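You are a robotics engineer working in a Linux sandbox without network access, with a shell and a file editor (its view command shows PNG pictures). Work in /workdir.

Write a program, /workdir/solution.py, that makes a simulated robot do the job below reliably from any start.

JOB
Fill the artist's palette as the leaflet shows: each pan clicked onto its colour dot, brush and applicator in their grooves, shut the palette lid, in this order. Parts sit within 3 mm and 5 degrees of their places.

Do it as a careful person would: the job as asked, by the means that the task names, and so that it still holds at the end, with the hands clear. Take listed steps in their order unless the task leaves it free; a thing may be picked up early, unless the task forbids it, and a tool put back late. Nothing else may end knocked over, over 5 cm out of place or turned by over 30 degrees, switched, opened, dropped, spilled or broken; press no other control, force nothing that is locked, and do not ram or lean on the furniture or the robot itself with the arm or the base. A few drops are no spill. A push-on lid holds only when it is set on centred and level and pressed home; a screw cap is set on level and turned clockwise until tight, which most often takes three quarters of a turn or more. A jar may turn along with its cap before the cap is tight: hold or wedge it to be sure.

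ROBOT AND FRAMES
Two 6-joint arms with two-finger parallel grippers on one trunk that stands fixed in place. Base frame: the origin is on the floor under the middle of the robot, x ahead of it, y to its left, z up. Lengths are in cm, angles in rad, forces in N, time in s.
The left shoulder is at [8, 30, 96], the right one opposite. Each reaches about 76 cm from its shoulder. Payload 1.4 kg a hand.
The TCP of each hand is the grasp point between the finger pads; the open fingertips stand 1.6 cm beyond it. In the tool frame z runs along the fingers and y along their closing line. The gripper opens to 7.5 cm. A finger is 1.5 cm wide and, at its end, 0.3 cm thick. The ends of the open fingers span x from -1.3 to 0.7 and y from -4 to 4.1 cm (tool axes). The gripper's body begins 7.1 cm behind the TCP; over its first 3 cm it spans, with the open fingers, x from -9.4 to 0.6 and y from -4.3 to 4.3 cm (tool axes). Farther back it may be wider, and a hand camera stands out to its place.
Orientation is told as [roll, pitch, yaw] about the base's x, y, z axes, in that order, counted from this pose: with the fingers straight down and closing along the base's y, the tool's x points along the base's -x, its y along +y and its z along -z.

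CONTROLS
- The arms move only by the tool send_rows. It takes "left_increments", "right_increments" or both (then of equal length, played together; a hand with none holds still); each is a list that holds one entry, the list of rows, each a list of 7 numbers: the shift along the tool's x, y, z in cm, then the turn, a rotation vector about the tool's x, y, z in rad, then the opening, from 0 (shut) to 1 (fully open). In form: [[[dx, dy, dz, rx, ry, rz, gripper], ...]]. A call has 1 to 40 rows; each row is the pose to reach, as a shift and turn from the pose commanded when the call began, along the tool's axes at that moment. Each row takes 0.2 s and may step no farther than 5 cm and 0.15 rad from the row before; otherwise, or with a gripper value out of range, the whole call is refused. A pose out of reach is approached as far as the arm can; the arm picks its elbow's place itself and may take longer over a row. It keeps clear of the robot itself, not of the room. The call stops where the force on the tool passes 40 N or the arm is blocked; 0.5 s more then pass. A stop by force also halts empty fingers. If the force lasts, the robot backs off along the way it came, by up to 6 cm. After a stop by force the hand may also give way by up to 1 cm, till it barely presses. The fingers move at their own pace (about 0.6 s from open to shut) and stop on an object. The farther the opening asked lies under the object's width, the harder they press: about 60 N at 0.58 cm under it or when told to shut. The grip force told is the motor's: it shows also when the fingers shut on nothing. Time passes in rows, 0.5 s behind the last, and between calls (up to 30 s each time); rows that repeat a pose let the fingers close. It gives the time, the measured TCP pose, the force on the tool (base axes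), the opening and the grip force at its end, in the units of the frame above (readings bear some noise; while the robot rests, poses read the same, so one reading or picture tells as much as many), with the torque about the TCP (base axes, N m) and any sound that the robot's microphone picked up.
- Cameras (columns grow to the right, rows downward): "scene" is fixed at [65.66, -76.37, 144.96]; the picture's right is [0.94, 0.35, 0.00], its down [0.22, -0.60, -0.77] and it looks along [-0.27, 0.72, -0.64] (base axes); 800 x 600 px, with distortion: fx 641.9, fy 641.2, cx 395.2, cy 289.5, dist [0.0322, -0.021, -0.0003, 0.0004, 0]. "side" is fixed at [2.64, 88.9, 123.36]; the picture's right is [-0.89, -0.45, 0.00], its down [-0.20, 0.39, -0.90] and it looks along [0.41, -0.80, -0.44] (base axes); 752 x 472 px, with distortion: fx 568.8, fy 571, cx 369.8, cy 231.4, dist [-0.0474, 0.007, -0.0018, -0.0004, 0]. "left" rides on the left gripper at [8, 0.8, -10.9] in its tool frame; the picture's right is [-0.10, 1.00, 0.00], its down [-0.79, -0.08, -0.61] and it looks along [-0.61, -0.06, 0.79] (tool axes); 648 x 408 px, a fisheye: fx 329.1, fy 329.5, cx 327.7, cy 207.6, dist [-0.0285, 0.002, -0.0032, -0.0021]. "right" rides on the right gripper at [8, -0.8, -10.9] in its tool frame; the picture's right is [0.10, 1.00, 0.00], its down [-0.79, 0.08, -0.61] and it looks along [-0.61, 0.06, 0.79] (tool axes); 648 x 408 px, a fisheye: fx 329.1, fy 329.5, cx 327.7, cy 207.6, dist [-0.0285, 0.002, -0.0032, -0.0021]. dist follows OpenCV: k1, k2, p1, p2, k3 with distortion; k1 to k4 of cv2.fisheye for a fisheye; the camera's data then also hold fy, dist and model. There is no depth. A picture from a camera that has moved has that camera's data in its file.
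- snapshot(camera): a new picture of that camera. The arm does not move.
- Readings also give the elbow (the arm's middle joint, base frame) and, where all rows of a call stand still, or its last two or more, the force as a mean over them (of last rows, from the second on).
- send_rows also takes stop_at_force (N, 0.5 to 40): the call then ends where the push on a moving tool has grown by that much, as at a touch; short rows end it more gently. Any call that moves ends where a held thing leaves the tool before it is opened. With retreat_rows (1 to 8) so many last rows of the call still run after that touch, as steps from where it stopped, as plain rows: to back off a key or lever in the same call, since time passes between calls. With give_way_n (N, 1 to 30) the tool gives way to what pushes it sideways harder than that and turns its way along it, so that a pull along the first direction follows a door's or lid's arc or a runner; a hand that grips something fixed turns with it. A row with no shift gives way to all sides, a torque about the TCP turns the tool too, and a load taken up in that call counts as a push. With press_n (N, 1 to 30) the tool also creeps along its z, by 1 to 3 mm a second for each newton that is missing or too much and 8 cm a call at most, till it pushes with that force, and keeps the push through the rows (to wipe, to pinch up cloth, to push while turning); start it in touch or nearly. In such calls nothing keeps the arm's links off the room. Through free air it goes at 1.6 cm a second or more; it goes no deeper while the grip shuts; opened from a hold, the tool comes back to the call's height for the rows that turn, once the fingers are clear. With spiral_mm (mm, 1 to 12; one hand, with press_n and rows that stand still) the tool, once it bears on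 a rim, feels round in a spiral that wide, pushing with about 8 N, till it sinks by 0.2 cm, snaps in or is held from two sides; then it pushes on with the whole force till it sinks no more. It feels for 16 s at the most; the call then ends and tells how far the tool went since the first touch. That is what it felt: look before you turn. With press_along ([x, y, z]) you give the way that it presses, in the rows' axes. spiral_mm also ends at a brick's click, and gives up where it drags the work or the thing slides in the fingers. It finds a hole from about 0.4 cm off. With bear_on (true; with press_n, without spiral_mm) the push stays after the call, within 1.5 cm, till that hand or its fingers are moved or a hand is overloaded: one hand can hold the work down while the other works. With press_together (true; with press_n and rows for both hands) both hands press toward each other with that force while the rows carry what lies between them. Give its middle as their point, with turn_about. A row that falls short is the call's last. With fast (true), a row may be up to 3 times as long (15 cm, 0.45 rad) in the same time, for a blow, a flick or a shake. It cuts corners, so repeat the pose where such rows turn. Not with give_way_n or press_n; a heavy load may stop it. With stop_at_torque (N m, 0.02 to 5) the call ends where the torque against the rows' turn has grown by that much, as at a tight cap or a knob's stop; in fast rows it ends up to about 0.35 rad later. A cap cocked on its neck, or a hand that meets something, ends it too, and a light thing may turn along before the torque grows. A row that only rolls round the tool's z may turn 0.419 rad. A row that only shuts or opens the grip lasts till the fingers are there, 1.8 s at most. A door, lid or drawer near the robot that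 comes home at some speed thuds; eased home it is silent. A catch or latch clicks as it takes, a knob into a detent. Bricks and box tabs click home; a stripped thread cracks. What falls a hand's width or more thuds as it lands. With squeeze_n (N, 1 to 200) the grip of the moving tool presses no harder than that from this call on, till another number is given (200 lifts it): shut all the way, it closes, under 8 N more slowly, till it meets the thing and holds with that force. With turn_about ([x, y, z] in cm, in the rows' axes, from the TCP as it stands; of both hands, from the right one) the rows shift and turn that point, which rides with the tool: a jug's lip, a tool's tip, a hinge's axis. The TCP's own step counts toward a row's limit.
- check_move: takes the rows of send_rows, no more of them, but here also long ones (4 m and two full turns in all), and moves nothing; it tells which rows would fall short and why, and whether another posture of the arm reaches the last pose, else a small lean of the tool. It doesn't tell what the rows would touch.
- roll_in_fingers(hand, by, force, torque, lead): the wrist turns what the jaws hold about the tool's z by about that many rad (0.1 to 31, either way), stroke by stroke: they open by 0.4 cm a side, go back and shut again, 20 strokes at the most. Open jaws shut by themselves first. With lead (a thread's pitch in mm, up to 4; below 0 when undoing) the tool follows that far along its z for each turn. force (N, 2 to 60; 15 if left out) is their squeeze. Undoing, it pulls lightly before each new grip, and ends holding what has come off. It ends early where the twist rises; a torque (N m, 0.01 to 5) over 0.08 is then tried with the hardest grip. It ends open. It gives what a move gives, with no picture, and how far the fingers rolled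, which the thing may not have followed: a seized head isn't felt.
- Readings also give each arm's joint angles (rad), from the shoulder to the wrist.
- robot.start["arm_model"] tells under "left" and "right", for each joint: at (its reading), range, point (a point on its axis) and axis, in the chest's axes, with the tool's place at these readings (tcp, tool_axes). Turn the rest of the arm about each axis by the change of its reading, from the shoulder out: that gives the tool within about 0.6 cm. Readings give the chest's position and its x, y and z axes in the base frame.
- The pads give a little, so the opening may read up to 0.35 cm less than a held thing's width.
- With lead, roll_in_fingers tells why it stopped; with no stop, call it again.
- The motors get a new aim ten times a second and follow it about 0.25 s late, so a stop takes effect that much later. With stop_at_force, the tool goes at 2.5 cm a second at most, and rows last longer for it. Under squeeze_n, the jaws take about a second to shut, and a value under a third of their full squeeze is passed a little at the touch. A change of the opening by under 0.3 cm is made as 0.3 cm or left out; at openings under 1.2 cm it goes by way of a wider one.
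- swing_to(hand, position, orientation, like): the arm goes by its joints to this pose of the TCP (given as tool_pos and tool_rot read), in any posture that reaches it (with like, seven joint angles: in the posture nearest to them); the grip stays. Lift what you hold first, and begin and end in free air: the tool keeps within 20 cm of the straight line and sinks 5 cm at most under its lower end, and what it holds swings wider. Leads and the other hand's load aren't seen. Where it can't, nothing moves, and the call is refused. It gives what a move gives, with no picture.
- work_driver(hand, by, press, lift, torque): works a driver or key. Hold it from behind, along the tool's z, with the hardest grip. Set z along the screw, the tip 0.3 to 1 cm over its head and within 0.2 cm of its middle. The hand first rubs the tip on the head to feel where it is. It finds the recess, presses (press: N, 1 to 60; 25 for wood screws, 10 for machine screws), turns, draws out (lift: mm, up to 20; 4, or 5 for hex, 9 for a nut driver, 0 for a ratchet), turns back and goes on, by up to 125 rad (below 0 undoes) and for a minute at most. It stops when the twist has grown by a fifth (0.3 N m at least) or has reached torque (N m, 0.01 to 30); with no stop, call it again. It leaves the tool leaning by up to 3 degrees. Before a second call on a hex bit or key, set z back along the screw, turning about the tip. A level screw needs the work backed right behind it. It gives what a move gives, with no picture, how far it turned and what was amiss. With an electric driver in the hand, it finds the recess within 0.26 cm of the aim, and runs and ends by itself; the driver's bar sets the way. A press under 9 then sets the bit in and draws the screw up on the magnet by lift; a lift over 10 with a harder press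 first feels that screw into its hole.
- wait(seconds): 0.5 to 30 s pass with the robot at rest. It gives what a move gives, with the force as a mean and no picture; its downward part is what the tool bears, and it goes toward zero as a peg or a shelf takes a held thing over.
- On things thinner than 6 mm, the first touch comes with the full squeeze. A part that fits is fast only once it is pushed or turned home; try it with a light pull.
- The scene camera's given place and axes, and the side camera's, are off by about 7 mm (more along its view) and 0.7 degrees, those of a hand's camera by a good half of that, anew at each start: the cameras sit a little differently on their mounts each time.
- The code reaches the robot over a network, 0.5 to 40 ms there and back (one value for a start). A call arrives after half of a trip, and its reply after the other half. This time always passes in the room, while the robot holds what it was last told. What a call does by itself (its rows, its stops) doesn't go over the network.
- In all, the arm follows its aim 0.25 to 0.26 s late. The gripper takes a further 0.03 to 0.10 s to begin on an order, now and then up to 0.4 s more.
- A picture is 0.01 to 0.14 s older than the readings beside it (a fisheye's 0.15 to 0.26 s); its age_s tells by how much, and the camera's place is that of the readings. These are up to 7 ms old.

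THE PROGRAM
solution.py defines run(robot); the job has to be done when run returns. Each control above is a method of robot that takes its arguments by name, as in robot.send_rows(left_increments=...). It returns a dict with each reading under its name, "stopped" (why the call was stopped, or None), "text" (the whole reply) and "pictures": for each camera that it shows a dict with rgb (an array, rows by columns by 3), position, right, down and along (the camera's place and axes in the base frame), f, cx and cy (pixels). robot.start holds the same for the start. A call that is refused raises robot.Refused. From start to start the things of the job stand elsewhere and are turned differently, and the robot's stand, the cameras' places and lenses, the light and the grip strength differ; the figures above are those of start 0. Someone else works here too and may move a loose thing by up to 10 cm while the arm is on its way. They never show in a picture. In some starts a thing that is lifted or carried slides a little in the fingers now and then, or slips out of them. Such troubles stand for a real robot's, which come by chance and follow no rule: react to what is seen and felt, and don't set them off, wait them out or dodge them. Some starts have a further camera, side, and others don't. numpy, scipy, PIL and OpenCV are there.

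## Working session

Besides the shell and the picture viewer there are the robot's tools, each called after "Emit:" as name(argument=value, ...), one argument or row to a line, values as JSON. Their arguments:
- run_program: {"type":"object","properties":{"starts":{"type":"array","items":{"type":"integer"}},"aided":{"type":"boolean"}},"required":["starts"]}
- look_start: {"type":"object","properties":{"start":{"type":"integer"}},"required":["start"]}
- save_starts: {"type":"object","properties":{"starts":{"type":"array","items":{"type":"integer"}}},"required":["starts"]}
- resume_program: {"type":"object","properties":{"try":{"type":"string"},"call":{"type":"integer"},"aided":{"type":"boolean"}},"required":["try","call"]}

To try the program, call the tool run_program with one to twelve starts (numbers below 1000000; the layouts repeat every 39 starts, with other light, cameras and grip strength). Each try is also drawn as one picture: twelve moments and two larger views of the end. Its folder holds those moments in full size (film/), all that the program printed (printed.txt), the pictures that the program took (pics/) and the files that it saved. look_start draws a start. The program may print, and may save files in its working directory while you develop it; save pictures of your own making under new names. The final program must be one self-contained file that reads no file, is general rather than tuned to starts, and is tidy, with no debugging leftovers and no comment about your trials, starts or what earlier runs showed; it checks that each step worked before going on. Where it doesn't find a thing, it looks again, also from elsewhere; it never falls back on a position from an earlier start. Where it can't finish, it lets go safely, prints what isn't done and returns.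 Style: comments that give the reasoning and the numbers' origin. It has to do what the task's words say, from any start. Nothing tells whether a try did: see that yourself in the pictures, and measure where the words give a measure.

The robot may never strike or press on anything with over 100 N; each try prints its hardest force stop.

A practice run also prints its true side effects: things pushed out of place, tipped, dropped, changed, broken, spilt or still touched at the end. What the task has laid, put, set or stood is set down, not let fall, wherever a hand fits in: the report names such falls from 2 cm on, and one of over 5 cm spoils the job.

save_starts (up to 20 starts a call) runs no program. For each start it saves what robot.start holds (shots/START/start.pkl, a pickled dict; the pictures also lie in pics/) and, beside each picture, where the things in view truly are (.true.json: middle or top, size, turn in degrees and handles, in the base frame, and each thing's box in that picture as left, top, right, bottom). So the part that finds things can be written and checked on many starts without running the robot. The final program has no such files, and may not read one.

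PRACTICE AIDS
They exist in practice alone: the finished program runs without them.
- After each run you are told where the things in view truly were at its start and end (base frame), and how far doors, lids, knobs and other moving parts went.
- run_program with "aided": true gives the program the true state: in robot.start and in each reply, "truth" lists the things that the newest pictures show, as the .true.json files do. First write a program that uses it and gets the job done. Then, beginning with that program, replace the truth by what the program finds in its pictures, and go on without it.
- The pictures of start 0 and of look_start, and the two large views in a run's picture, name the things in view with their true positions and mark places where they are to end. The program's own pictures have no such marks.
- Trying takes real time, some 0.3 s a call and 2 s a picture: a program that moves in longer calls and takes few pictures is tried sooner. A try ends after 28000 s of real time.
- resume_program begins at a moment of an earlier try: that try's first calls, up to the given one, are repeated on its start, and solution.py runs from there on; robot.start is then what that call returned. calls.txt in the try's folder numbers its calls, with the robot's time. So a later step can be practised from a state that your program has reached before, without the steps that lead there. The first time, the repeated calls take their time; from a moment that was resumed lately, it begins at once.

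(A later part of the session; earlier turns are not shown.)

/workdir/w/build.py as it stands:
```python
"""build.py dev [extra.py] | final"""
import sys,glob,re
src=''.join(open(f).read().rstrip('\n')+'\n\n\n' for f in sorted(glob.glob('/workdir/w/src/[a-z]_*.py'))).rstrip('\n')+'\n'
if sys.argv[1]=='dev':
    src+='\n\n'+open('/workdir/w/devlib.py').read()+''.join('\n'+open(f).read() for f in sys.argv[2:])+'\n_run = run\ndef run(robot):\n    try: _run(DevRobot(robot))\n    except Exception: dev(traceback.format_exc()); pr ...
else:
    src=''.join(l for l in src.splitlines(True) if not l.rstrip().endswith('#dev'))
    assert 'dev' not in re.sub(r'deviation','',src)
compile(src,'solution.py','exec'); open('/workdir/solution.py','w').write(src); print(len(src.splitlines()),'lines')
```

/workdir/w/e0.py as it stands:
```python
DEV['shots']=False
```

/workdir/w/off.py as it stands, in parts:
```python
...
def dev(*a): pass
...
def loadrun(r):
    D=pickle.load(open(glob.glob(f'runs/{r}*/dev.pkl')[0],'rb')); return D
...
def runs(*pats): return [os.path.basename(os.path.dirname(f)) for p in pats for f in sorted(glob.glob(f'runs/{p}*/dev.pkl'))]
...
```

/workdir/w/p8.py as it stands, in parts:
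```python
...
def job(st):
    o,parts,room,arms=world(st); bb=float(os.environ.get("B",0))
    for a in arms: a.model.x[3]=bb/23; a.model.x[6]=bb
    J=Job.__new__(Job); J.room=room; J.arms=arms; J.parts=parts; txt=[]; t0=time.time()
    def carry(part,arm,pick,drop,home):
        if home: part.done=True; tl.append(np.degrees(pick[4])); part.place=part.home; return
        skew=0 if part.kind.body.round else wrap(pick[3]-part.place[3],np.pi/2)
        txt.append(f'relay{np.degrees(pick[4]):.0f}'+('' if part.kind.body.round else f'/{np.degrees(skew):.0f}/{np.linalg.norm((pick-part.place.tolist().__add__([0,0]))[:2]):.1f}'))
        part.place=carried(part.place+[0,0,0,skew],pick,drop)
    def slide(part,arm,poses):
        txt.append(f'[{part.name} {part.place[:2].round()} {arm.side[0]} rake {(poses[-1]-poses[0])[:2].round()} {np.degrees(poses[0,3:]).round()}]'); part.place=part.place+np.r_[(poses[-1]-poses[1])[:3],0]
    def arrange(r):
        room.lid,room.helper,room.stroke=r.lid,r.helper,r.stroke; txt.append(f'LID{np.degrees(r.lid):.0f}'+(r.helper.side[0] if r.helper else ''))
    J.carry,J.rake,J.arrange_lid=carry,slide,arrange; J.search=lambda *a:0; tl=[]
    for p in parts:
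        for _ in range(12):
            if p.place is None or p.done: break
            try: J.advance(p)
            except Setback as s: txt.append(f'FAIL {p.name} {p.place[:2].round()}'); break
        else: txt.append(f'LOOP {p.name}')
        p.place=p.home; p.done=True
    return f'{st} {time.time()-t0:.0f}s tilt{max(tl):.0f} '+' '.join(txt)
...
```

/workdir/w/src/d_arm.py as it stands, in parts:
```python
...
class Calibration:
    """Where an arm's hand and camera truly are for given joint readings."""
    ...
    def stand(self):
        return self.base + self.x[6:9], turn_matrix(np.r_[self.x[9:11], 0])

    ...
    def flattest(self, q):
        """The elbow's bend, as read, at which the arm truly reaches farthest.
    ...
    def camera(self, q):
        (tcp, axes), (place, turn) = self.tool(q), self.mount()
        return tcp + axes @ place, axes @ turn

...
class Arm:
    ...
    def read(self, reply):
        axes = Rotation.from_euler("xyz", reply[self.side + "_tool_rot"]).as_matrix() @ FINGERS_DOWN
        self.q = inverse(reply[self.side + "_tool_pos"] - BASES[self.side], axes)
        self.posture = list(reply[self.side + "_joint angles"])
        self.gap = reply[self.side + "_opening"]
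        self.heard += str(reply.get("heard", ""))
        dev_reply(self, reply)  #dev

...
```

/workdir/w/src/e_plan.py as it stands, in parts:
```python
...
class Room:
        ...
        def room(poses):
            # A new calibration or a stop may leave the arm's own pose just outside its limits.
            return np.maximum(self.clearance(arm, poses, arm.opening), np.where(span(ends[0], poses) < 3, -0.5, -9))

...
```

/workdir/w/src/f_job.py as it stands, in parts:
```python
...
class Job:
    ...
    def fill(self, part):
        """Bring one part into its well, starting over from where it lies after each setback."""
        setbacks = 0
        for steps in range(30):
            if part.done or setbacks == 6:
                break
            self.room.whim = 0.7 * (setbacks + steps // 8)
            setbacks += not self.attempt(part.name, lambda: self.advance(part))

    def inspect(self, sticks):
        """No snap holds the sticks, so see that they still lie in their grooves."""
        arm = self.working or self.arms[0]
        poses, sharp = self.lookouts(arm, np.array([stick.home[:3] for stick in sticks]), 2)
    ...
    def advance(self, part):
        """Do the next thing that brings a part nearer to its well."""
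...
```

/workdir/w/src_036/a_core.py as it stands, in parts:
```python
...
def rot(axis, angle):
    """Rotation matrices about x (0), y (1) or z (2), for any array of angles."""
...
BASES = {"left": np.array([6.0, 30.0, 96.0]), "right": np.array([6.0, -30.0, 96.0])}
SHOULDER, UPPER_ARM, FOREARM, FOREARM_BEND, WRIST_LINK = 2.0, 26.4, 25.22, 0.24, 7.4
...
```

```bash
cd /workdir/w && cat > q51.py <<'EOF'
from off import *
LL=UPPER_ARM+FOREARM
for r in runs('037'):
    D=loadrun(r); S=D.get('sweep')
    if not S: print(r,'no sweep',[l for l in open(f'runs/{r}/dev.txt') if 'STOP' in l or 'HEARD' in l]); continue
    for side in BASES:
        s=[a for a in S if a[0]==side]
        if not s: continue
        m=Calibration(side,BASES[side]-s[0][3]); m.x=s[0][2]; rows=[]
        for _,q,x,base,p,ax,cov in s:
            R=rot(2,-q[0]); new=m.camera(q)[0]; f=m.flattest; m.flattest=lambda q:0; old=m.camera(q)[0]; del m.flattest
            rows.append((q[2]-FOREARM_BEND,(R@(p-new))[0],(R@(p-old))[0],(R@(p-new))[2],(R@(p-old))[2]))
        rows=np.array(rows); print(r,side,'b %.2f flat %.2f'%(23*m.x[2:4].sum(),m.flattest(q)))
        for n,v in zip(('bend','new r','old r','new z','old z'),rows.T): print('   ',n.ljust(6),' '.join(f'{a:6.2f}' for a in v))
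EOF
python q51.py; cat ../runs/037_start206/calls.txt | tail -12 | cut -c1-200; cat ../runs/037_start190/calls.txt | tail -4 | cut -c1-200
```

```text
037_start161 left b -1.42 flat 0.33
    bend     0.93   0.78   0.63   0.53   0.46   0.42   0.36   0.31   0.23   0.18   0.19
    new r    0.02   0.02   0.04   0.04   0.07   0.10   0.16   0.24   0.73   1.50   1.00
    old r   -0.06  -0.10  -0.14  -0.22  -0.27  -0.32  -0.40  -0.53  -0.64  -0.87  -0.99
    new z    0.03   0.03   0.03  -0.00   0.02   0.04   0.05   0.04   0.16   0.34   0.22
    old z    0.01   0.00  -0.02  -0.06  -0.06  -0.06  -0.09  -0.14  -0.16  -0.20  -0.25
037_start161 right b -0.70 flat 0.22
    bend     0.92   0.78   0.63   0.53   0.47   0.39   0.31   0.27   0.23   0.21   0.13
    new r    0.02   0.02  -0.01  -0.02   0.00  -0.06  -0.09  -0.08  -0.04  -0.07   0.38
    old r    0.00  -0.01  -0.05  -0.08  -0.06  -0.16  -0.24  -0.29  -0.32  -0.41  -0.48
    new z   -0.01  -0.02  -0.04  -0.01   0.00  -0.00   0.02  -0.01  -0.01  -0.02   0.09
    old z   -0.01  -0.03  -0.05  -0.02  -0.02  -0.03  -0.02  -0.07  -0.09  -0.11  -0.13
037_start162 left b 0.71 flat 0.22
    bend     0.92   0.77   0.63   0.53   0.44   0.40   0.34   0.26   0.17   0.16   0.07
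    new r    0.06   0.05   0.04   0.02   0.01   0.05   0.02   0.03   0.10   0.15   2.46
    old r    0.04   0.02  -0.00  -0.04  -0.07  -0.05  -0.12  -0.19  -0.41  -0.49  -0.76
    new z    0.05   0.04   0.02   0.03   0.02   0.03   0.04  -0.02   0.00   0.02   0.59
    old z    0.04   0.03   0.02   0.02   0.00   0.00   0.00  -0.07  -0.12  -0.13  -0.19
037_start162 right b -1.45 flat 0.32
    bend     0.92   0.77   0.63   0.54   0.49   0.41   0.32   0.28   0.22   0.14   0.13
    new r   -0.01  -0.03  -0.03   0.02   0.01   0.01   0.13   0.26   0.50   2.22   2.37
    old r   -0.09  -0.14  -0.19  -0.21  -0.28  -0.38  -0.52  -0.61  -0.83  -1.06  -1.32
    new z   -0.00   0.01   0.02   0.00  -0.00  -0.01   0.01   0.18   0.11   0.69   0.56
    old z   -0.02  -0.02  -0.02  -0.06  -0.08  -0.11  -0.15  -0.04  -0.22  -0.12  -0.35
037_start190 no sweep ['STOP stopped in row 12 (left hand): the arm was blocked; the commanded pose is now the measured F [-6.4, 3.8, -1.4]\n']
037_start201 left b 0.53 flat 0.19
    bend     0.91   0.76   0.62   0.53   0.45   0.39   0.35   0.27   0.24   0.18   0.17
    new r    0.03   0.02   0.02   0.02   0.01  -0.03  -0.03  -0.05  -0.06  -0.04  -0.05
    old r    0.02   0.01   0.00  -0.01  -0.04  -0.09  -0.09  -0.17  -0.21  -0.30  -0.35
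    new z    0.05   0.03   0.03   0.03   0.02   0.02   0.02  -0.02  -0.01  -0.06  -0.06
    old z    0.05   0.03   0.03   0.02   0.00   0.00  -0.00  -0.05  -0.05  -0.14  -0.15
037_start201 right b -1.34 flat 0.31
    bend     0.91   0.77   0.63   0.54   0.46   0.40   0.35   0.26   0.21   0.20   0.22
    new r   -0.00   0.01   0.02  -0.01  -0.01   0.02   0.01   0.16   0.54   0.68  -0.34
    old r   -0.07  -0.09  -0.12  -0.20  -0.28  -0.35  -0.47  -0.65  -0.74  -0.75  -1.51
    new z   -0.02  -0.00  -0.01  -0.04  -0.01  -0.04   0.00   0.01   0.10   0.45  -0.74
    old z   -0.03  -0.03  -0.04  -0.09  -0.08  -0.13  -0.11  -0.18  -0.21   0.11  -1.04
037_start206 no sweep ['STOP stopped in row 5 (left hand): the force on the tool passed its limit at 40 N (the readings F [10.2, -1.6, -1.1]\n']
037_start231 left b 0.05 flat 0.06
    bend     0.91   0.76   0.62   0.52   0.45   0.38   0.34   0.27   0.20   0.16   0.13
    new r    0.08   0.10   0.12   0.12   0.13   0.12   0.14   0.09   0.09   0.10   0.10
    old r    0.08   0.10   0.12   0.12   0.13   0.12   0.13   0.08   0.09   0.10   0.10
    new z    0.07   0.07   0.12   0.11   0.08   0.08   0.07   0.08   0.10   0.07   0.07
    old z    0.07   0.07   0.12   0.11   0.08   0.08   0.07   0.08   0.10   0.07   0.07
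037_start231 right b -1.03 flat 0.27
    bend     0.91   0.77   0.63   0.53   0.44   0.40   0.34   0.25   0.20   0.22   0.11
    new r   -0.01  -0.03  -0.03  -0.03  -0.04  -0.02   0.01   0.13   0.35   0.16   2.12
    old r   -0.05  -0.08  -0.10  -0.15  -0.20  -0.21  -0.27  -0.36  -0.46  -0.47  -0.58
    new z    0.01  -0.00  -0.00   0.03   0.01   0.01   0.02   0.04   0.10   0.05   0.54
    old z   -0.00  -0.02  -0.02   0.00  -0.03  -0.04  -0.04  -0.07  -0.08  -0.09  -0.09
78 189.8 s snapshot
79 191.8 s send_rows
80 191.8 s snapshot
81 193.8 s send_rows
82 193.9 s snapshot
83 195.8 s send_rows
84 195.9 s snapshot
85 197.9 s send_rows
86 197.9 s snapshot
87 199.8 s send_rows
88 199.9 s snapshot
89 201.4 s send_rows
96 208.6 s snapshot
97 211.1 s send_rows
98 211.1 s snapshot
99 215.1 s send_rows
```

```bash
cd /workdir && python w/build.py dev w/e0.py && cd w && python - <<'EOF'
s=open('p8.py').read()
s=s.replace("""        for _ in range(12):
            if p.place is None or p.done: break
            try: J.advance(p)
            except Setback as s: txt.append(f'FAIL {p.name} {p.place[:2].round()}'); break
""","""        sb=0
        for steps in range(30):
            if p.place is None or p.done: break
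            room.whim=0.7*(sb+steps//8)
            try: J.advance(p)
            except Setback as s:
                sb+=1; txt.append('x')
                if sb==int(os.environ.get('N',4)): txt.append(f'FAIL {p.name} {p.place[:2].round()} {min(np.linalg.norm((p.place[:3]-a.model.stand()[0])[:2]) for a in arms):.1f}'); break
""").replace("Pool(2)","Pool(int(os.environ.get('P',2)))")
open('p8.py','w').write(s)
EOF
(P=1 B=-1.5 nice python p8.py 18 20 29 > p8_r15.txt; P=1 B=-1.0 nice python p8.py 18 20 29 2 19 > p8_r10.txt; P=1 B=-2.3 nice python p8.py 2 19 24 28 6 34 23 27 11 37 > p8_r23.txt) > /dev/null 2>&1 &
sleep 1
```

```text
2236 lines
```

Emit:
run_program(
  starts=[291,293,302,275,297,301,307,310,284,292,296,300],
  aided=true,
)

```text
start 291: the program ran to its end; ended at 1517 s after 689 calls; force stops 0; side effects: none; picture: runs/038_start291/film.png
truly, at the start (base frame, cm): palette brush middle [30.8, 30.6, 74.6], turned 67.0 degrees; shadow applicator middle [50.8, 31.9, 74.5], turned 54.0 degrees; cream eye shadow pan middle [24.4, 12.3, 74.5], turned -35.0 degrees; beige eye shadow pan middle [64.4, -5.3, 74.5], turned 39.0 degrees; orange eye shadow pan middle [42.7, 29.5, 74.5], turned 167.0 degrees; brown eye shadow pan middle [35.5, -29.0, 74.5], turned 62.0 degrees; pink eye shadow pan middle [33.6, -34.0, 74.5], turned 25.0 degrees; red eye shadow pan middle [30.1, 40.6, 74.5], turned -82.0 degrees; purple eye shadow pan middle [57.5, -23.0, 74.5], turned 161.0 degrees; black eye shadow pan middle [39.1, 34.1, 74.5], turned 3.0 degrees; yellow eye shadow pan middle [23.3, 0.4, 74.5], turned -116.0 degrees; green eye shadow pan middle [34.7, 54.1, 74.5], turned 157.0 degrees; teal eye shadow pan middle [25.1,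 -11.1, 74.5], turned -119.0 degrees; blue eye shadow pan middle [40.3, 52.2, 74.5], turned 29.0 degrees; pink blusher pan middle [31.1, -19.6, 74.5], turned 167.0 degrees; orange blusher pan middle [70.8, -6.2, 74.5], turned 121.0 degrees
truly, at the end (base frame, cm): palette brush middle [35.1, 14.6, 75.8], turned -89.0 degrees; shadow applicator middle [35.2, 2.4, 75.7], turned -89.0 degrees; cream eye shadow pan middle [47.4, 19.9, 75.5], turned -91.0 degrees; beige eye shadow pan middle [47.4, 15.7, 75.5], turned 100.0 degrees; orange eye shadow pan middle [47.5, 11.5, 75.5], turned 108.0 degrees; brown eye shadow pan middle [47.5, 7.3, 75.5], turned -133.0 degrees; pink eye shadow pan middle [43.2, 19.8, 75.6], turned 145.0 degrees; red eye shadow pan middle [43.2, 15.6, 75.6], turned -140.0 degrees; purple eye shadow pan middle [43.3, 11.4, 75.6], turned 179.0 degrees; black eye shadow pan middle [43.3, 7.2, 75.6], turned -41.0 degrees; yellow eye shadow pan middle [39.0, 19.8, 75.7], turned -70.0 degrees; green eye shadow pan middle [39.0, 15.6, 75.7], turned 128.0 degrees; teal eye shadow pan middle [39.1, 11.4, 75.7], turned -88.0 degrees; blue eye shadow pan middle [39.1, 7.2, 75.7], turned -16.0 degrees; pink blusher pan middle [47.5, 1.4, 75.5], turned -90.0 degrees; orange blusher pan middle [43.4, 1.3, 75.6], turned -90.0 degrees
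cream pan: the left arm did not get there: stopped in row 11 (left hand): the held thing left the tool; the commanded pose is now the measured one
The palette is filled and shut.

start 293: the program ran to its end; ended at 1714 s after 753 calls; force stops 0; side effects: none; picture: runs/038_start293/film.png
truly, at the start (base frame, cm): palette brush middle [59.0, 23.5, 74.6], turned -172.0 degrees; shadow applicator middle [37.5, 34.7, 74.5], turned -34.0 degrees; cream eye shadow pan middle [46.8, 42.4, 74.5], turned 35.0 degrees; beige eye shadow pan middle [34.0, -0.3, 74.5], turned -169.0 degrees; orange eye shadow pan middle [42.9, 47.8, 74.5], turned 105.0 degrees; brown eye shadow pan middle [37.5, -42.9, 74.5], turned -156.0 degrees; pink eye shadow pan middle [36.6, 15.3, 74.5], turned -44.0 degrees; red eye shadow pan middle [35.5, 27.4, 74.5], turned -129.0 degrees; purple eye shadow pan middle [74.8, -19.7, 74.5], turned -119.0 degrees; black eye shadow pan middle [45.3, 31.0, 74.5], turned -70.0 degrees; yellow eye shadow pan middle [67.5, -28.6, 74.5], turned 89.0 degrees; green eye shadow pan middle [52.1, 35.2, 74.5], turned -62.0 degrees; teal eye shadow pan middle [53.8, -42.9, 74.5], turned -157.0 degrees; blue eye shadow pan middle [60.0, 39.9, 74.5], turned -154.0 degrees; pink blusher pan middle [59.8, -45.7, 74.5], turned -82.0 degrees; orange blusher pan middle [54.7, -35.3, 74.5], turned 59.0 degrees
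truly, at the end (base frame, cm): palette brush middle [45.2, 4.5, 75.5], turned -90.0 degrees; shadow applicator middle [45.0, -7.7, 75.4], turned 90.0 degrees; cream eye shadow pan middle [57.6, 9.7, 75.5], turned -71.0 degrees; beige eye shadow pan middle [57.5, 5.5, 75.5], turned 38.0 degrees; orange eye shadow pan middle [57.5, 1.3, 75.5], turned -1.0 degrees; brown eye shadow pan middle [57.5, -2.9, 75.5], turned 1.0 degrees; pink eye shadow pan middle [53.4, 9.7, 75.5], turned 62.0 degrees; red eye shadow pan middle [53.3, 5.5, 75.5], turned -39.0 degrees; purple eye shadow pan middle [53.3, 1.3, 75.5], turned -25.0 degrees; black eye shadow pan middle [53.3, -2.9, 75.5], turned -101.0 degrees; yellow eye shadow pan middle [49.2, 9.8, 75.5], turned 149.0 degrees; green eye shadow pan middle [49.1, 5.6, 75.5], turned -17.0 degrees; teal eye shadow pan middle [49.1, 1.4, 75.5], turned -142.0 degrees; blue eye shadow pan middle [49.1, -2.8, 75.5], turned 25.0 degrees; pink blusher pan middle [57.5, -8.8, 75.5], turned 90.0 degrees; orange blusher pan middle [53.3, -8.8, 75.5], turned -91.0 degrees
purple pan: the fingers are 0.0 cm apart, not 2.6
The palette is filled and shut.

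start 302: the program ran to its end; ended at 1858 s after 784 calls; force stops 0; side effects: none; picture: runs/038_start302/film.png
truly, at the start (base frame, cm): palette brush middle [56.9, 34.4, 74.6], turned -69.0 degrees; shadow applicator middle [55.0, 48.8, 74.5], turned 174.0 degrees; cream eye shadow pan middle [49.9, 21.0, 74.5], turned -145.0 degrees; beige eye shadow pan middle [38.9, -29.7, 74.5], turned 24.0 degrees; orange eye shadow pan middle [63.7, 26.3, 74.5], turned -154.0 degrees; brown eye shadow pan middle [54.0, -23.7, 74.5], turned 74.0 degrees; pink eye shadow pan middle [33.4, 5.5, 74.5], turned 159.0 degrees; red eye shadow pan middle [38.0, 22.1, 74.5], turned -92.0 degrees; purple eye shadow pan middle [47.9, -19.6, 74.5], turned 104.0 degrees; black eye shadow pan middle [46.5, 34.8, 74.5], turned -149.0 degrees; yellow eye shadow pan middle [42.0, -17.5, 74.5], turned -93.0 degrees; green eye shadow pan middle [34.8, 33.4, 74.5], turned 104.0 degrees; teal eye shadow pan middle [40.3, -23.6, 74.5], turned 6.0 degrees; blue eye shadow pan middle [45.2, 29.1, 74.5], turned -51.0 degrees; pink blusher pan middle [74.3, -11.2, 74.5], turned -160.0 degrees; orange blusher pan middle [73.5, -18.1, 74.5], turned 40.0 degrees
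truly, at the end (base frame, cm): palette brush middle [56.9, 34.4, 74.6], turned -69.0 degrees; shadow applicator middle [55.0, 48.8, 74.5], turned 174.0 degrees; cream eye shadow pan middle [57.6, 14.8, 75.5], turned 154.0 degrees; beige eye shadow pan middle [57.6, 10.6, 75.5], turned 9.0 degrees; orange eye shadow pan middle [57.6, 6.4, 75.5], turned 172.0 degrees; brown eye shadow pan middle [57.6, 2.2, 75.5], turned 61.0 degrees; pink eye shadow pan middle [53.4, 14.8, 75.5], turned -96.0 degrees; red eye shadow pan middle [53.4, 10.6, 75.5], turned 163.0 degrees; purple eye shadow pan middle [53.4, 6.4, 75.5], turned 57.0 degrees; black eye shadow pan middle [53.4, 2.2, 75.5], turned -59.0 degrees; yellow eye shadow pan middle [49.2, 14.8, 75.5], turned -20.0 degrees; green eye shadow pan middle [49.2, 10.6, 75.5], turned 74.0 degrees; teal eye shadow pan middle [49.2, 6.4, 75.5], turned 154.0 degrees; blue eye shadow pan middle [49.2, 2.2, 75.5], turned 172.0 degrees; pink blusher pan middle [74.3, -11.2, 74.5], turned -160.0 degrees; orange blusher pan middle [53.4, -3.7, 75.5], turned -90.0 degrees
pink blusher: it lies out of reach
pink blusher: it lies out of reach
pink blusher: it lies out of reach
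pink blusher: it lies out of reach
pink blusher: it lies out of reach
pink blusher: it lies out of reach
pink blusher: it lies out of reach
pink blusher: it lies out of reach
pink blusher: it lies out of reach
pink blusher: it lies out of reach
pink blusher: it lies out of reach
pink blusher: it lies out of reach
stopped: the palette is not full
Not done: the pink blusher is not in its place; the brush is not in its place; the applicator is not in its place; the lid is not shut

start 275: the program ran to its end; ended at 1725 s after 778 calls; force stops 0; side effects: none; picture: runs/038_start275/film.png
truly, at the start (base frame, cm): palette brush middle [44.4, 32.3, 74.6], turned -173.0 degrees; shadow applicator middle [59.3, 21.1, 74.5], turned 36.0 degrees; cream eye shadow pan middle [34.4, 4.7, 74.5], turned 35.0 degrees; beige eye shadow pan middle [67.5, -18.1, 74.5], turned 178.0 degrees; orange eye shadow pan middle [42.7, 22.4, 74.5], turned 165.0 degrees; brown eye shadow pan middle [70.4, -33.4, 74.5], turned 23.0 degrees; pink eye shadow pan middle [40.0, -38.3, 74.5], turned 148.0 degrees; red eye shadow pan middle [50.5, 26.3, 74.5], turned 63.0 degrees; purple eye shadow pan middle [55.6, -29.3, 74.5], turned -13.0 degrees; black eye shadow pan middle [39.0, 38.7, 74.5], turned -177.0 degrees; yellow eye shadow pan middle [57.0, -35.9, 74.5], turned -88.0 degrees; green eye shadow pan middle [34.6, -5.5, 74.5], turned -75.0 degrees; teal eye shadow pan middle [52.0, -40.5, 74.5], turned -114.0 degrees; blue eye shadow pan middle [47.2, 14.7, 74.5], turned -104.0 degrees; pink blusher pan middle [35.6, -33.4, 74.5], turned 3.0 degrees; orange blusher pan middle [49.5, -50.1, 74.5], turned 44.0 degrees
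truly, at the end (base frame, cm): palette brush middle [45.2, -0.4, 75.5], turned -91.0 degrees; shadow applicator middle [45.2, -12.8, 75.4], turned -90.0 degrees; cream eye shadow pan middle [57.6, 4.8, 75.5], turned 124.0 degrees; beige eye shadow pan middle [57.6, 0.6, 75.5], turned -178.0 degrees; orange eye shadow pan middle [57.6, -3.6, 75.5], turned -120.0 degrees; brown eye shadow pan middle [57.6, -7.8, 75.5], turned -56.0 degrees; pink eye shadow pan middle [53.4, 4.8, 75.5], turned 88.0 degrees; red eye shadow pan middle [53.4, 0.6, 75.5], turned 107.0 degrees; purple eye shadow pan middle [53.4, -3.6, 75.5], turned -27.0 degrees; black eye shadow pan middle [53.4, -7.8, 75.5], turned -146.0 degrees; yellow eye shadow pan middle [49.2, 4.8, 75.5], turned -56.0 degrees; green eye shadow pan middle [49.2, 0.6, 75.5], turned 44.0 degrees; teal eye shadow pan middle [49.2, -3.6, 75.5], turned -146.0 degrees; blue eye shadow pan middle [49.2, -7.8, 75.5], turned 31.0 degrees; pink blusher pan middle [57.6, -13.7, 75.5], turned -91.0 degrees; orange blusher pan middle [53.4, -13.7, 75.5], turned -90.0 degrees
brown pan: the right arm did not get there: stopped in row 8 (right hand): the held thing left the tool; the commanded pose is now the measured one
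The palette is filled and shut.

start 297: the program ran to its end; ended at 1686 s after 745 calls; force stops 0; side effects: none; picture: runs/038_start297/film.png
truly, at the start (base frame, cm): palette brush middle [36.8, 43.5, 74.6], turned -89.0 degrees; shadow applicator middle [49.0, 35.3, 74.5], turned -106.0 degrees; cream eye shadow pan middle [28.8, 11.8, 74.5], turned -71.0 degrees; beige eye shadow pan middle [46.4, -31.6, 74.5], turned 160.0 degrees; orange eye shadow pan middle [28.2, 41.0, 74.5], turned 103.0 degrees; brown eye shadow pan middle [26.4, -11.1, 74.5], turned -7.0 degrees; pink eye shadow pan middle [58.4, -2.8, 74.5], turned -157.0 degrees; red eye shadow pan middle [54.5, 43.5, 74.5], turned -167.0 degrees; purple eye shadow pan middle [69.6, -4.0, 74.5], turned -133.0 degrees; black eye shadow pan middle [28.7, 48.0, 74.5], turned 34.0 degrees; yellow eye shadow pan middle [34.3, -15.4, 74.5], turned 62.0 degrees; green eye shadow pan middle [44.0, 30.0, 74.5], turned -92.0 degrees; teal eye shadow pan middle [45.6, -20.0, 74.5], turned 132.0 degrees; blue eye shadow pan middle [27.9, 24.9, 74.5], turned 19.0 degrees; pink blusher pan middle [25.6, 3.1, 74.5], turned 32.0 degrees; orange blusher pan middle [44.7, -10.0, 74.5], turned -57.0 degrees
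truly, at the end (base frame, cm): palette brush middle [35.2, 14.5, 75.5], turned -90.0 degrees; shadow applicator middle [35.3, 2.4, 75.4], turned 90.0 degrees; cream eye shadow pan middle [47.6, 19.9, 75.5], turned -116.0 degrees; beige eye shadow pan middle [47.6, 15.7, 75.5], turned -155.0 degrees; orange eye shadow pan middle [47.6, 11.5, 75.5], turned 13.0 degrees; brown eye shadow pan middle [47.6, 7.3, 75.5], turned -37.0 degrees; pink eye shadow pan middle [43.4, 19.9, 75.5], turned -82.0 degrees; red eye shadow pan middle [43.4, 15.7, 75.5], turned -92.0 degrees; purple eye shadow pan middle [43.4, 11.5, 75.5], turned -113.0 degrees; black eye shadow pan middle [43.4, 7.3, 75.5], turned -25.0 degrees; yellow eye shadow pan middle [39.2, 19.9, 75.5], turned -134.0 degrees; green eye shadow pan middle [39.2, 15.7, 75.5], turned -123.0 degrees; teal eye shadow pan middle [39.2, 11.5, 75.5], turned -49.0 degrees; blue eye shadow pan middle [39.2, 7.3, 75.5], turned 4.0 degrees; pink blusher pan middle [47.6, 1.4, 75.5], turned -90.0 degrees; orange blusher pan middle [43.4, 1.4, 75.5], turned 90.0 degrees
The palette is filled and shut.

start 301: the program ran to its end; ended at 1806 s after 786 calls; force stops 0; side effects: none; picture: runs/038_start301/film.png
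truly, at the start (base frame, cm): palette brush middle [34.1, 34.3, 74.6], turned 89.0 degrees; shadow applicator middle [52.1, 33.8, 74.5], turned 4.0 degrees; cream eye shadow pan middle [54.3, 23.3, 74.5], turned -104.0 degrees; beige eye shadow pan middle [56.3, -32.9, 74.5], turned 88.0 degrees; orange eye shadow pan middle [63.4, 39.9, 74.5], turned 44.0 degrees; brown eye shadow pan middle [52.0, -26.5, 74.5], turned -153.0 degrees; pink eye shadow pan middle [53.8, -21.4, 74.5], turned -53.0 degrees; red eye shadow pan middle [33.6, -3.8, 74.5], turned 127.0 degrees; purple eye shadow pan middle [42.2, -23.6, 74.5], turned -144.0 degrees; black eye shadow pan middle [54.7, 46.1, 74.5], turned -69.0 degrees; yellow eye shadow pan middle [66.7, -9.1, 74.5], turned 133.0 degrees; green eye shadow pan middle [41.6, 29.2, 74.5], turned 106.0 degrees; teal eye shadow pan middle [40.8, -17.7, 74.5], turned -90.0 degrees; blue eye shadow pan middle [36.4, 4.4, 74.5], turned -44.0 degrees; pink blusher pan middle [36.2, -11.0, 74.5], turned 125.0 degrees; orange blusher pan middle [71.2, -20.0, 74.5], turned -114.0 degrees
truly, at the end (base frame, cm): palette brush middle [45.0, 9.7, 75.5], turned -90.0 degrees; shadow applicator middle [45.1, -2.6, 75.4], turned -90.0 degrees; cream eye shadow pan middle [57.4, 14.9, 75.5], turned 76.0 degrees; beige eye shadow pan middle [57.4, 10.7, 75.5], turned 29.0 degrees; orange eye shadow pan middle [57.4, 6.5, 75.5], turned -1.0 degrees; brown eye shadow pan middle [57.5, 2.3, 75.5], turned 118.0 degrees; pink eye shadow pan middle [53.2, 14.9, 75.5], turned -68.0 degrees; red eye shadow pan middle [53.2, 10.7, 75.5], turned -129.0 degrees; purple eye shadow pan middle [53.2, 6.5, 75.5], turned 141.0 degrees; black eye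 shadow pan middle [53.3, 2.3, 75.5], turned 97.0 degrees; yellow eye shadow pan middle [49.0, 14.9, 75.5], turned 161.0 degrees; green eye shadow pan middle [49.0, 10.7, 75.5], turned 105.0 degrees; teal eye shadow pan middle [49.0, 6.5, 75.5], turned -16.0 degrees; blue eye shadow pan middle [49.1, 2.3, 75.5], turned 61.0 degrees; pink blusher pan middle [57.5, -3.6, 75.5], turned -90.0 degrees; orange blusher pan middle [53.3, -3.6, 75.5], turned 90.0 degrees
The palette is filled and shut.

start 307: the program ran to its end; ended at 1498 s after 679 calls; force stops 0; side effects: none; picture: runs/038_start307/film.png
truly, at the start (base frame, cm): palette brush middle [39.2, 41.3, 74.6], turned 172.0 degrees; shadow applicator middle [37.5, 32.2, 74.5], turned -13.0 degrees; cream eye shadow pan middle [38.5, 46.9, 74.5], turned -81.0 degrees; beige eye shadow pan middle [48.6, -20.4, 74.5], turned -83.0 degrees; orange eye shadow pan middle [23.3, 48.9, 74.5], turned -57.0 degrees; brown eye shadow pan middle [47.5, -35.9, 74.5], turned -161.0 degrees; pink eye shadow pan middle [66.5, -21.1, 74.5], turned 130.0 degrees; red eye shadow pan middle [49.2, 50.3, 74.5], turned -131.0 degrees; purple eye shadow pan middle [63.4, 4.3, 74.5], turned -109.0 degrees; black eye shadow pan middle [53.1, 29.3, 74.5], turned 166.0 degrees; yellow eye shadow pan middle [38.2, -11.7, 74.5], turned 49.0 degrees; green eye shadow pan middle [26.9, 31.5, 74.5], turned 88.0 degrees; teal eye shadow pan middle [41.9, -34.3, 74.5], turned -65.0 degrees; blue eye shadow pan middle [26.6, 0.4, 74.5], turned -144.0 degrees; pink blusher pan middle [31.1, -22.4, 74.5], turned 91.0 degrees; orange blusher pan middle [25.6, -22.4, 74.5], turned -103.0 degrees
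truly, at the end (base frame, cm): palette brush middle [35.2, 14.6, 75.5], turned -90.0 degrees; shadow applicator middle [35.1, 2.4, 75.4], turned 90.0 degrees; cream eye shadow pan middle [47.5, 19.8, 75.5], turned -171.0 degrees; beige eye shadow pan middle [47.5, 15.6, 75.5], turned -69.0 degrees; orange eye shadow pan middle [47.5, 11.4, 75.5], turned 167.0 degrees; brown eye shadow pan middle [47.5, 7.2, 75.5], turned 18.0 degrees; pink eye shadow pan middle [43.3, 19.8, 75.5], turned -110.0 degrees; red eye shadow pan middle [43.3, 15.6, 75.5], turned 79.0 degrees; purple eye shadow pan middle [43.3, 11.4, 75.5], turned -79.0 degrees; black eye shadow pan middle [43.3, 7.2, 75.5], turned 61.0 degrees; yellow eye shadow pan middle [39.1, 19.8, 75.5], turned -161.0 degrees; green eye shadow pan middle [39.1, 15.6, 75.5], turned 57.0 degrees; teal eye shadow pan middle [39.1, 11.4, 75.5], turned -127.0 degrees; blue eye shadow pan middle [39.1, 7.2, 75.5], turned -130.0 degrees; pink blusher pan middle [47.5, 1.3, 75.5], turned -90.0 degrees; orange blusher pan middle [43.3, 1.3, 75.5], turned 90.0 degrees
The palette is filled and shut.

start 310: the program ran to its end; ended at 1621 s after 753 calls; force stops 0; side effects: none; picture: runs/038_start310/film.png
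truly, at the start (base frame, cm): palette brush middle [47.3, 31.1, 74.6], turned -27.0 degrees; shadow applicator middle [30.7, 8.6, 74.5], turned -140.0 degrees; cream eye shadow pan middle [42.6, 39.4, 74.5], turned -81.0 degrees; beige eye shadow pan middle [30.1, -30.8, 74.5], turned 68.0 degrees; orange eye shadow pan middle [28.9, -12.5, 74.5], turned 75.0 degrees; brown eye shadow pan middle [34.5, -25.8, 74.5], turned -57.0 degrees; pink eye shadow pan middle [35.3, -19.6, 74.5], turned -106.0 degrees; red eye shadow pan middle [27.9, 22.8, 74.5], turned -108.0 degrees; purple eye shadow pan middle [61.0, -14.1, 74.5], turned -68.0 degrees; black eye shadow pan middle [34.5, 43.3, 74.5], turned 28.0 degrees; yellow eye shadow pan middle [29.6, -0.3, 74.5], turned -155.0 degrees; green eye shadow pan middle [37.5, 33.1, 74.5], turned 83.0 degrees; teal eye shadow pan middle [49.6, -22.6, 74.5], turned -34.0 degrees; blue eye shadow pan middle [36.2, 21.6, 74.5], turned 111.0 degrees; pink blusher pan middle [53.9, -38.2, 74.5], turned 161.0 degrees; orange blusher pan middle [43.5, -25.1, 74.5], turned -70.0 degrees
truly, at the end (base frame, cm): palette brush middle [40.2, 4.5, 75.5], turned -90.0 degrees; shadow applicator middle [40.2, -7.5, 75.4], turned 89.0 degrees; cream eye shadow pan middle [52.6, 9.9, 75.5], turned 145.0 degrees; beige eye shadow pan middle [52.6, 5.7, 75.5], turned 168.0 degrees; orange eye shadow pan middle [52.6, 1.5, 75.5], turned 149.0 degrees; brown eye shadow pan middle [52.6, -2.7, 75.5], turned 94.0 degrees; pink eye shadow pan middle [48.4, 9.9, 75.5], turned 87.0 degrees; red eye shadow pan middle [48.4, 5.7, 75.5], turned -33.0 degrees; purple eye shadow pan middle [48.4, 1.5, 75.5], turned 125.0 degrees; black eye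 shadow pan middle [48.4, -2.7, 75.5], turned 87.0 degrees; yellow eye shadow pan middle [44.2, 9.9, 75.5], turned -140.0 degrees; green eye shadow pan middle [44.2, 5.7, 75.5], turned 51.0 degrees; teal eye shadow pan middle [44.2, 1.5, 75.5], turned 40.0 degrees; blue eye shadow pan middle [44.2, -2.7, 75.5], turned -9.0 degrees; pink blusher pan middle [52.6, -8.6, 75.5], turned -90.0 degrees; orange blusher pan middle [48.4, -8.6, 75.5], turned 90.0 degrees
purple pan: the left arm did not get there: stopped in row 12 (left hand): the arm was blocked (hand on something outside); the commanded pose is now the measured one
The palette is filled and shut.

start 284: the program ran to its end; ended at 1740 s after 764 calls; force stops 0; side effects: none; picture: runs/038_start284/film.png
truly, at the start (base frame, cm): palette brush middle [44.9, 40.8, 74.6], turned 8.0 degrees; shadow applicator middle [60.3, 36.9, 74.5], turned -92.0 degrees; cream eye shadow pan middle [43.3, 35.8, 74.5], turned 146.0 degrees; beige eye shadow pan middle [34.1, 1.3, 74.5], turned 56.0 degrees; orange eye shadow pan middle [56.1, 43.9, 74.5], turned -12.0 degrees; brown eye shadow pan middle [71.6, -26.5, 74.5], turned 119.0 degrees; pink eye shadow pan middle [61.0, -19.1, 74.5], turned 74.0 degrees; red eye shadow pan middle [65.3, 31.6, 74.5], turned -69.0 degrees; purple eye shadow pan middle [35.9, 9.7, 74.5], turned -132.0 degrees; black eye shadow pan middle [48.7, 53.8, 74.5], turned 86.0 degrees; yellow eye shadow pan middle [34.5, -19.7, 74.5], turned -4.0 degrees; green eye shadow pan middle [32.2, 40.8, 74.5], turned 3.0 degrees; teal eye shadow pan middle [48.1, -15.0, 74.5], turned -119.0 degrees; blue eye shadow pan middle [69.6, 18.3, 74.5], turned 5.0 degrees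; pink blusher pan middle [66.3, -1.2, 74.5], turned 0.0 degrees; orange blusher pan middle [37.9, -12.3, 74.5], turned -18.0 degrees
truly, at the end (base frame, cm): palette brush middle [45.1, 19.7, 75.5], turned -90.0 degrees; shadow applicator middle [45.2, 7.5, 75.4], turned 90.0 degrees; cream eye shadow pan middle [57.5, 24.9, 75.5], turned 41.0 degrees; beige eye shadow pan middle [57.5, 20.7, 75.5], turned -4.0 degrees; orange eye shadow pan middle [57.5, 16.5, 75.5], turned -58.0 degrees; brown eye shadow pan middle [57.5, 12.3, 75.5], turned 58.0 degrees; pink eye shadow pan middle [53.3, 24.9, 75.5], turned 133.0 degrees; red eye shadow pan middle [53.3, 20.7, 75.5], turned -101.0 degrees; purple eye shadow pan middle [53.3, 16.5, 75.5], turned -146.0 degrees; black eye shadow pan middle [53.3, 12.3, 75.5], turned 100.0 degrees; yellow eye shadow pan middle [49.1, 24.9, 75.5], turned -93.0 degrees; green eye shadow pan middle [49.1, 20.7, 75.5], turned -42.0 degrees; teal eye shadow pan middle [49.1, 16.5, 75.5], turned -75.0 degrees; blue eye shadow pan middle [49.1, 12.3, 75.5], turned 11.0 degrees; pink blusher pan middle [57.5, 6.4, 75.5], turned -90.0 degrees; orange blusher pan middle [53.3, 6.4, 75.5], turned 90.0 degrees
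blue pan: the fingers are 0.0 cm apart, not 2.6
The palette is filled and shut.

start 292: the program ran to its end; ended at 1608 s after 712 calls; force stops 0; side effects: none; picture: runs/038_start292/film.png
truly, at the start (base frame, cm): palette brush middle [57.3, 50.6, 74.6], turned -159.0 degrees; shadow applicator middle [64.7, 24.4, 74.5], turned 101.0 degrees; cream eye shadow pan middle [42.4, 44.7, 74.5], turned 51.0 degrees; beige eye shadow pan middle [47.4, -22.4, 74.5], turned 34.0 degrees; orange eye shadow pan middle [51.6, 32.8, 74.5], turned 159.0 degrees; brown eye shadow pan middle [47.5, -35.6, 74.5], turned 26.0 degrees; pink eye shadow pan middle [46.8, 23.8, 74.5], turned -145.0 degrees; red eye shadow pan middle [38.7, 35.9, 74.5], turned 52.0 degrees; purple eye shadow pan middle [54.2, -30.2, 74.5], turned 131.0 degrees; black eye shadow pan middle [57.2, 26.5, 74.5], turned 127.0 degrees; yellow eye shadow pan middle [71.2, -14.9, 74.5], turned 158.0 degrees; green eye shadow pan middle [34.8, 25.5, 74.5], turned -113.0 degrees; teal eye shadow pan middle [41.4, -27.6, 74.5], turned 130.0 degrees; blue eye shadow pan middle [64.1, 34.9, 74.5], turned -3.0 degrees; pink blusher pan middle [54.5, -21.0, 74.5], turned -162.0 degrees; orange blusher pan middle [43.5, -16.5, 74.5], turned 93.0 degrees
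truly, at the end (base frame, cm): palette brush middle [45.2, 9.7, 75.5], turned -90.0 degrees; shadow applicator middle [45.2, -2.5, 75.4], turned -90.0 degrees; cream eye shadow pan middle [57.6, 14.9, 75.5], turned -100.0 degrees; beige eye shadow pan middle [57.6, 10.7, 75.5], turned -11.0 degrees; orange eye shadow pan middle [57.5, 6.5, 75.5], turned -67.0 degrees; brown eye shadow pan middle [57.5, 2.3, 75.5], turned 13.0 degrees; pink eye shadow pan middle [53.4, 14.9, 75.5], turned 155.0 degrees; red eye shadow pan middle [53.4, 10.7, 75.5], turned -69.0 degrees; purple eye shadow pan middle [53.3, 6.5, 75.5], turned -155.0 degrees; black eye shadow pan middle [53.3, 2.3, 75.5], turned -117.0 degrees; yellow eye shadow pan middle [49.2, 14.9, 75.5], turned -141.0 degrees; green eye shadow pan middle [49.2, 10.7, 75.5], turned -144.0 degrees; teal eye shadow pan middle [49.1, 6.5, 75.5], turned -67.0 degrees; blue eye shadow pan middle [49.1, 2.3, 75.5], turned -34.0 degrees; pink blusher pan middle [57.5, -3.6, 75.5], turned 89.0 degrees; orange blusher pan middle [53.3, -3.6, 75.5], turned -90.0 degrees
The palette is filled and shut.

start 296: the program ran to its end; ended at 2218 s after 927 calls; force stops 0; side effects: none; picture: runs/038_start296/film.png
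truly, at the start (base frame, cm): palette brush middle [45.7, 51.5, 74.6], turned 41.0 degrees; shadow applicator middle [27.8, 28.5, 74.5], turned 94.0 degrees; cream eye shadow pan middle [32.4, 34.4, 74.5], turned 93.0 degrees; beige eye shadow pan middle [66.6, -7.2, 74.5], turned -161.0 degrees; orange eye shadow pan middle [39.6, 35.6, 74.5], turned -78.0 degrees; brown eye shadow pan middle [52.4, -23.6, 74.5], turned 26.0 degrees; pink eye shadow pan middle [30.4, -7.4, 74.5], turned 120.0 degrees; red eye shadow pan middle [23.1, 26.8, 74.5], turned -104.0 degrees; purple eye shadow pan middle [40.0, -10.5, 74.5], turned 17.0 degrees; black eye shadow pan middle [50.0, 31.2, 74.5], turned 135.0 degrees; yellow eye shadow pan middle [26.9, -19.3, 74.5], turned -55.0 degrees; green eye shadow pan middle [49.9, 36.6, 74.5], turned 82.0 degrees; teal eye shadow pan middle [58.0, -2.7, 74.5], turned -86.0 degrees; blue eye shadow pan middle [25.6, 41.1, 74.5], turned 55.0 degrees; pink blusher pan middle [26.3, -0.9, 74.5], turned 132.0 degrees; orange blusher pan middle [64.9, 2.6, 74.5], turned -21.0 degrees
truly, at the end (base frame, cm): palette brush middle [35.2, 19.5, 75.5], turned -90.0 degrees; shadow applicator middle [35.2, 7.4, 75.4], turned -90.0 degrees; cream eye shadow pan middle [47.6, 24.8, 75.5], turned 18.0 degrees; beige eye shadow pan middle [47.6, 20.6, 75.5], turned -71.0 degrees; orange eye shadow pan middle [47.6, 16.4, 75.5], turned -154.0 degrees; brown eye shadow pan middle [47.6, 12.2, 75.5], turned -79.0 degrees; pink eye shadow pan middle [43.4, 24.8, 75.5], turned 166.0 degrees; red eye shadow pan middle [43.4, 20.6, 75.5], turned 167.0 degrees; purple eye shadow pan middle [43.4, 16.4, 75.5], turned -53.0 degrees; black eye shadow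 pan middle [43.4, 12.2, 75.5], turned 28.0 degrees; yellow eye shadow pan middle [39.2, 24.8, 75.5], turned -114.0 degrees; green eye shadow pan middle [39.2, 20.6, 75.5], turned 66.0 degrees; teal eye shadow pan middle [39.2, 16.4, 75.5], turned -177.0 degrees; blue eye shadow pan middle [39.2, 12.2, 75.5], turned -20.0 degrees; pink blusher pan middle [47.6, 6.3, 75.5], turned -90.0 degrees; orange blusher pan middle [43.4, 6.3, 75.5], turned 90.0 degrees
teal pan: the left arm has no free way
teal pan: the left arm has no free way
teal pan: the left arm has no free way
teal pan: the left arm has no free way
teal pan: the left arm has no free way
teal pan: the left arm has no free way
brown blusher: the right arm did not get there: stopped in row 13 (right hand): the arm was blocked (hand on something outside); the commanded pose is now the measured one
The palette is filled and shut.

start 300: the program ran to its end; ended at 1611 s after 707 calls; force stops 0; side effects: none; picture: runs/038_start300/film.png
truly, at the start (base frame, cm): palette brush middle [46.7, 50.9, 74.6], turned -144.0 degrees; shadow applicator middle [52.9, 39.6, 74.5], turned 170.0 degrees; cream eye shadow pan middle [37.1, 50.9, 74.5], turned -74.0 degrees; beige eye shadow pan middle [52.8, -15.5, 74.5], turned -82.0 degrees; orange eye shadow pan middle [55.8, 52.2, 74.5], turned -35.0 degrees; brown eye shadow pan middle [29.6, 3.5, 74.5], turned -43.0 degrees; pink eye shadow pan middle [39.3, -21.3, 74.5], turned 168.0 degrees; red eye shadow pan middle [44.8, 61.4, 74.5], turned -36.0 degrees; purple eye shadow pan middle [68.3, 8.9, 74.5], turned -105.0 degrees; black eye shadow pan middle [36.3, 41.6, 74.5], turned -31.0 degrees; yellow eye shadow pan middle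 [37.1, -5.1, 74.5], turned 168.0 degrees; green eye shadow pan middle [35.4, 35.2, 74.5], turned 40.0 degrees; teal eye shadow pan middle [31.5, 18.5, 74.5], turned -74.0 degrees; blue eye shadow pan middle [54.7, 33.2, 74.5], turned -83.0 degrees; pink blusher pan middle [48.2, -5.5, 74.5], turned 125.0 degrees; orange blusher pan middle [60.4, -12.0, 74.5], turned -143.0 degrees
truly, at the end (base frame, cm): palette brush middle [40.2, 19.6, 75.5], turned -90.0 degrees; shadow applicator middle [40.3, 7.4, 75.4], turned -90.0 degrees; cream eye shadow pan middle [52.6, 24.9, 75.5], turned -164.0 degrees; beige eye shadow pan middle [52.6, 20.7, 75.5], turned -69.0 degrees; orange eye shadow pan middle [52.6, 16.5, 75.5], turned -22.0 degrees; brown eye shadow pan middle [52.6, 12.3, 75.5], turned 63.0 degrees; pink eye shadow pan middle [48.4, 24.9, 75.5], turned -102.0 degrees; red eye shadow pan middle [48.4, 20.7, 75.5], turned -36.0 degrees; purple eye shadow pan middle [48.4, 16.5, 75.5], turned -88.0 degrees; black eye shadow pan middle [48.4, 12.3, 75.5], turned -77.0 degrees; yellow eye shadow pan middle [44.2, 24.9, 75.5], turned -177.0 degrees; green eye shadow pan middle [44.2, 20.7, 75.5], turned 11.0 degrees; teal eye shadow pan middle [44.2, 16.5, 75.5], turned -75.0 degrees; blue eye shadow pan middle [44.2, 12.3, 75.5], turned -143.0 degrees; pink blusher pan middle [52.6, 6.4, 75.5], turned -90.0 degrees; orange blusher pan middle [48.4, 6.4, 75.5], turned 90.0 degrees
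The palette is filled and shut.
```

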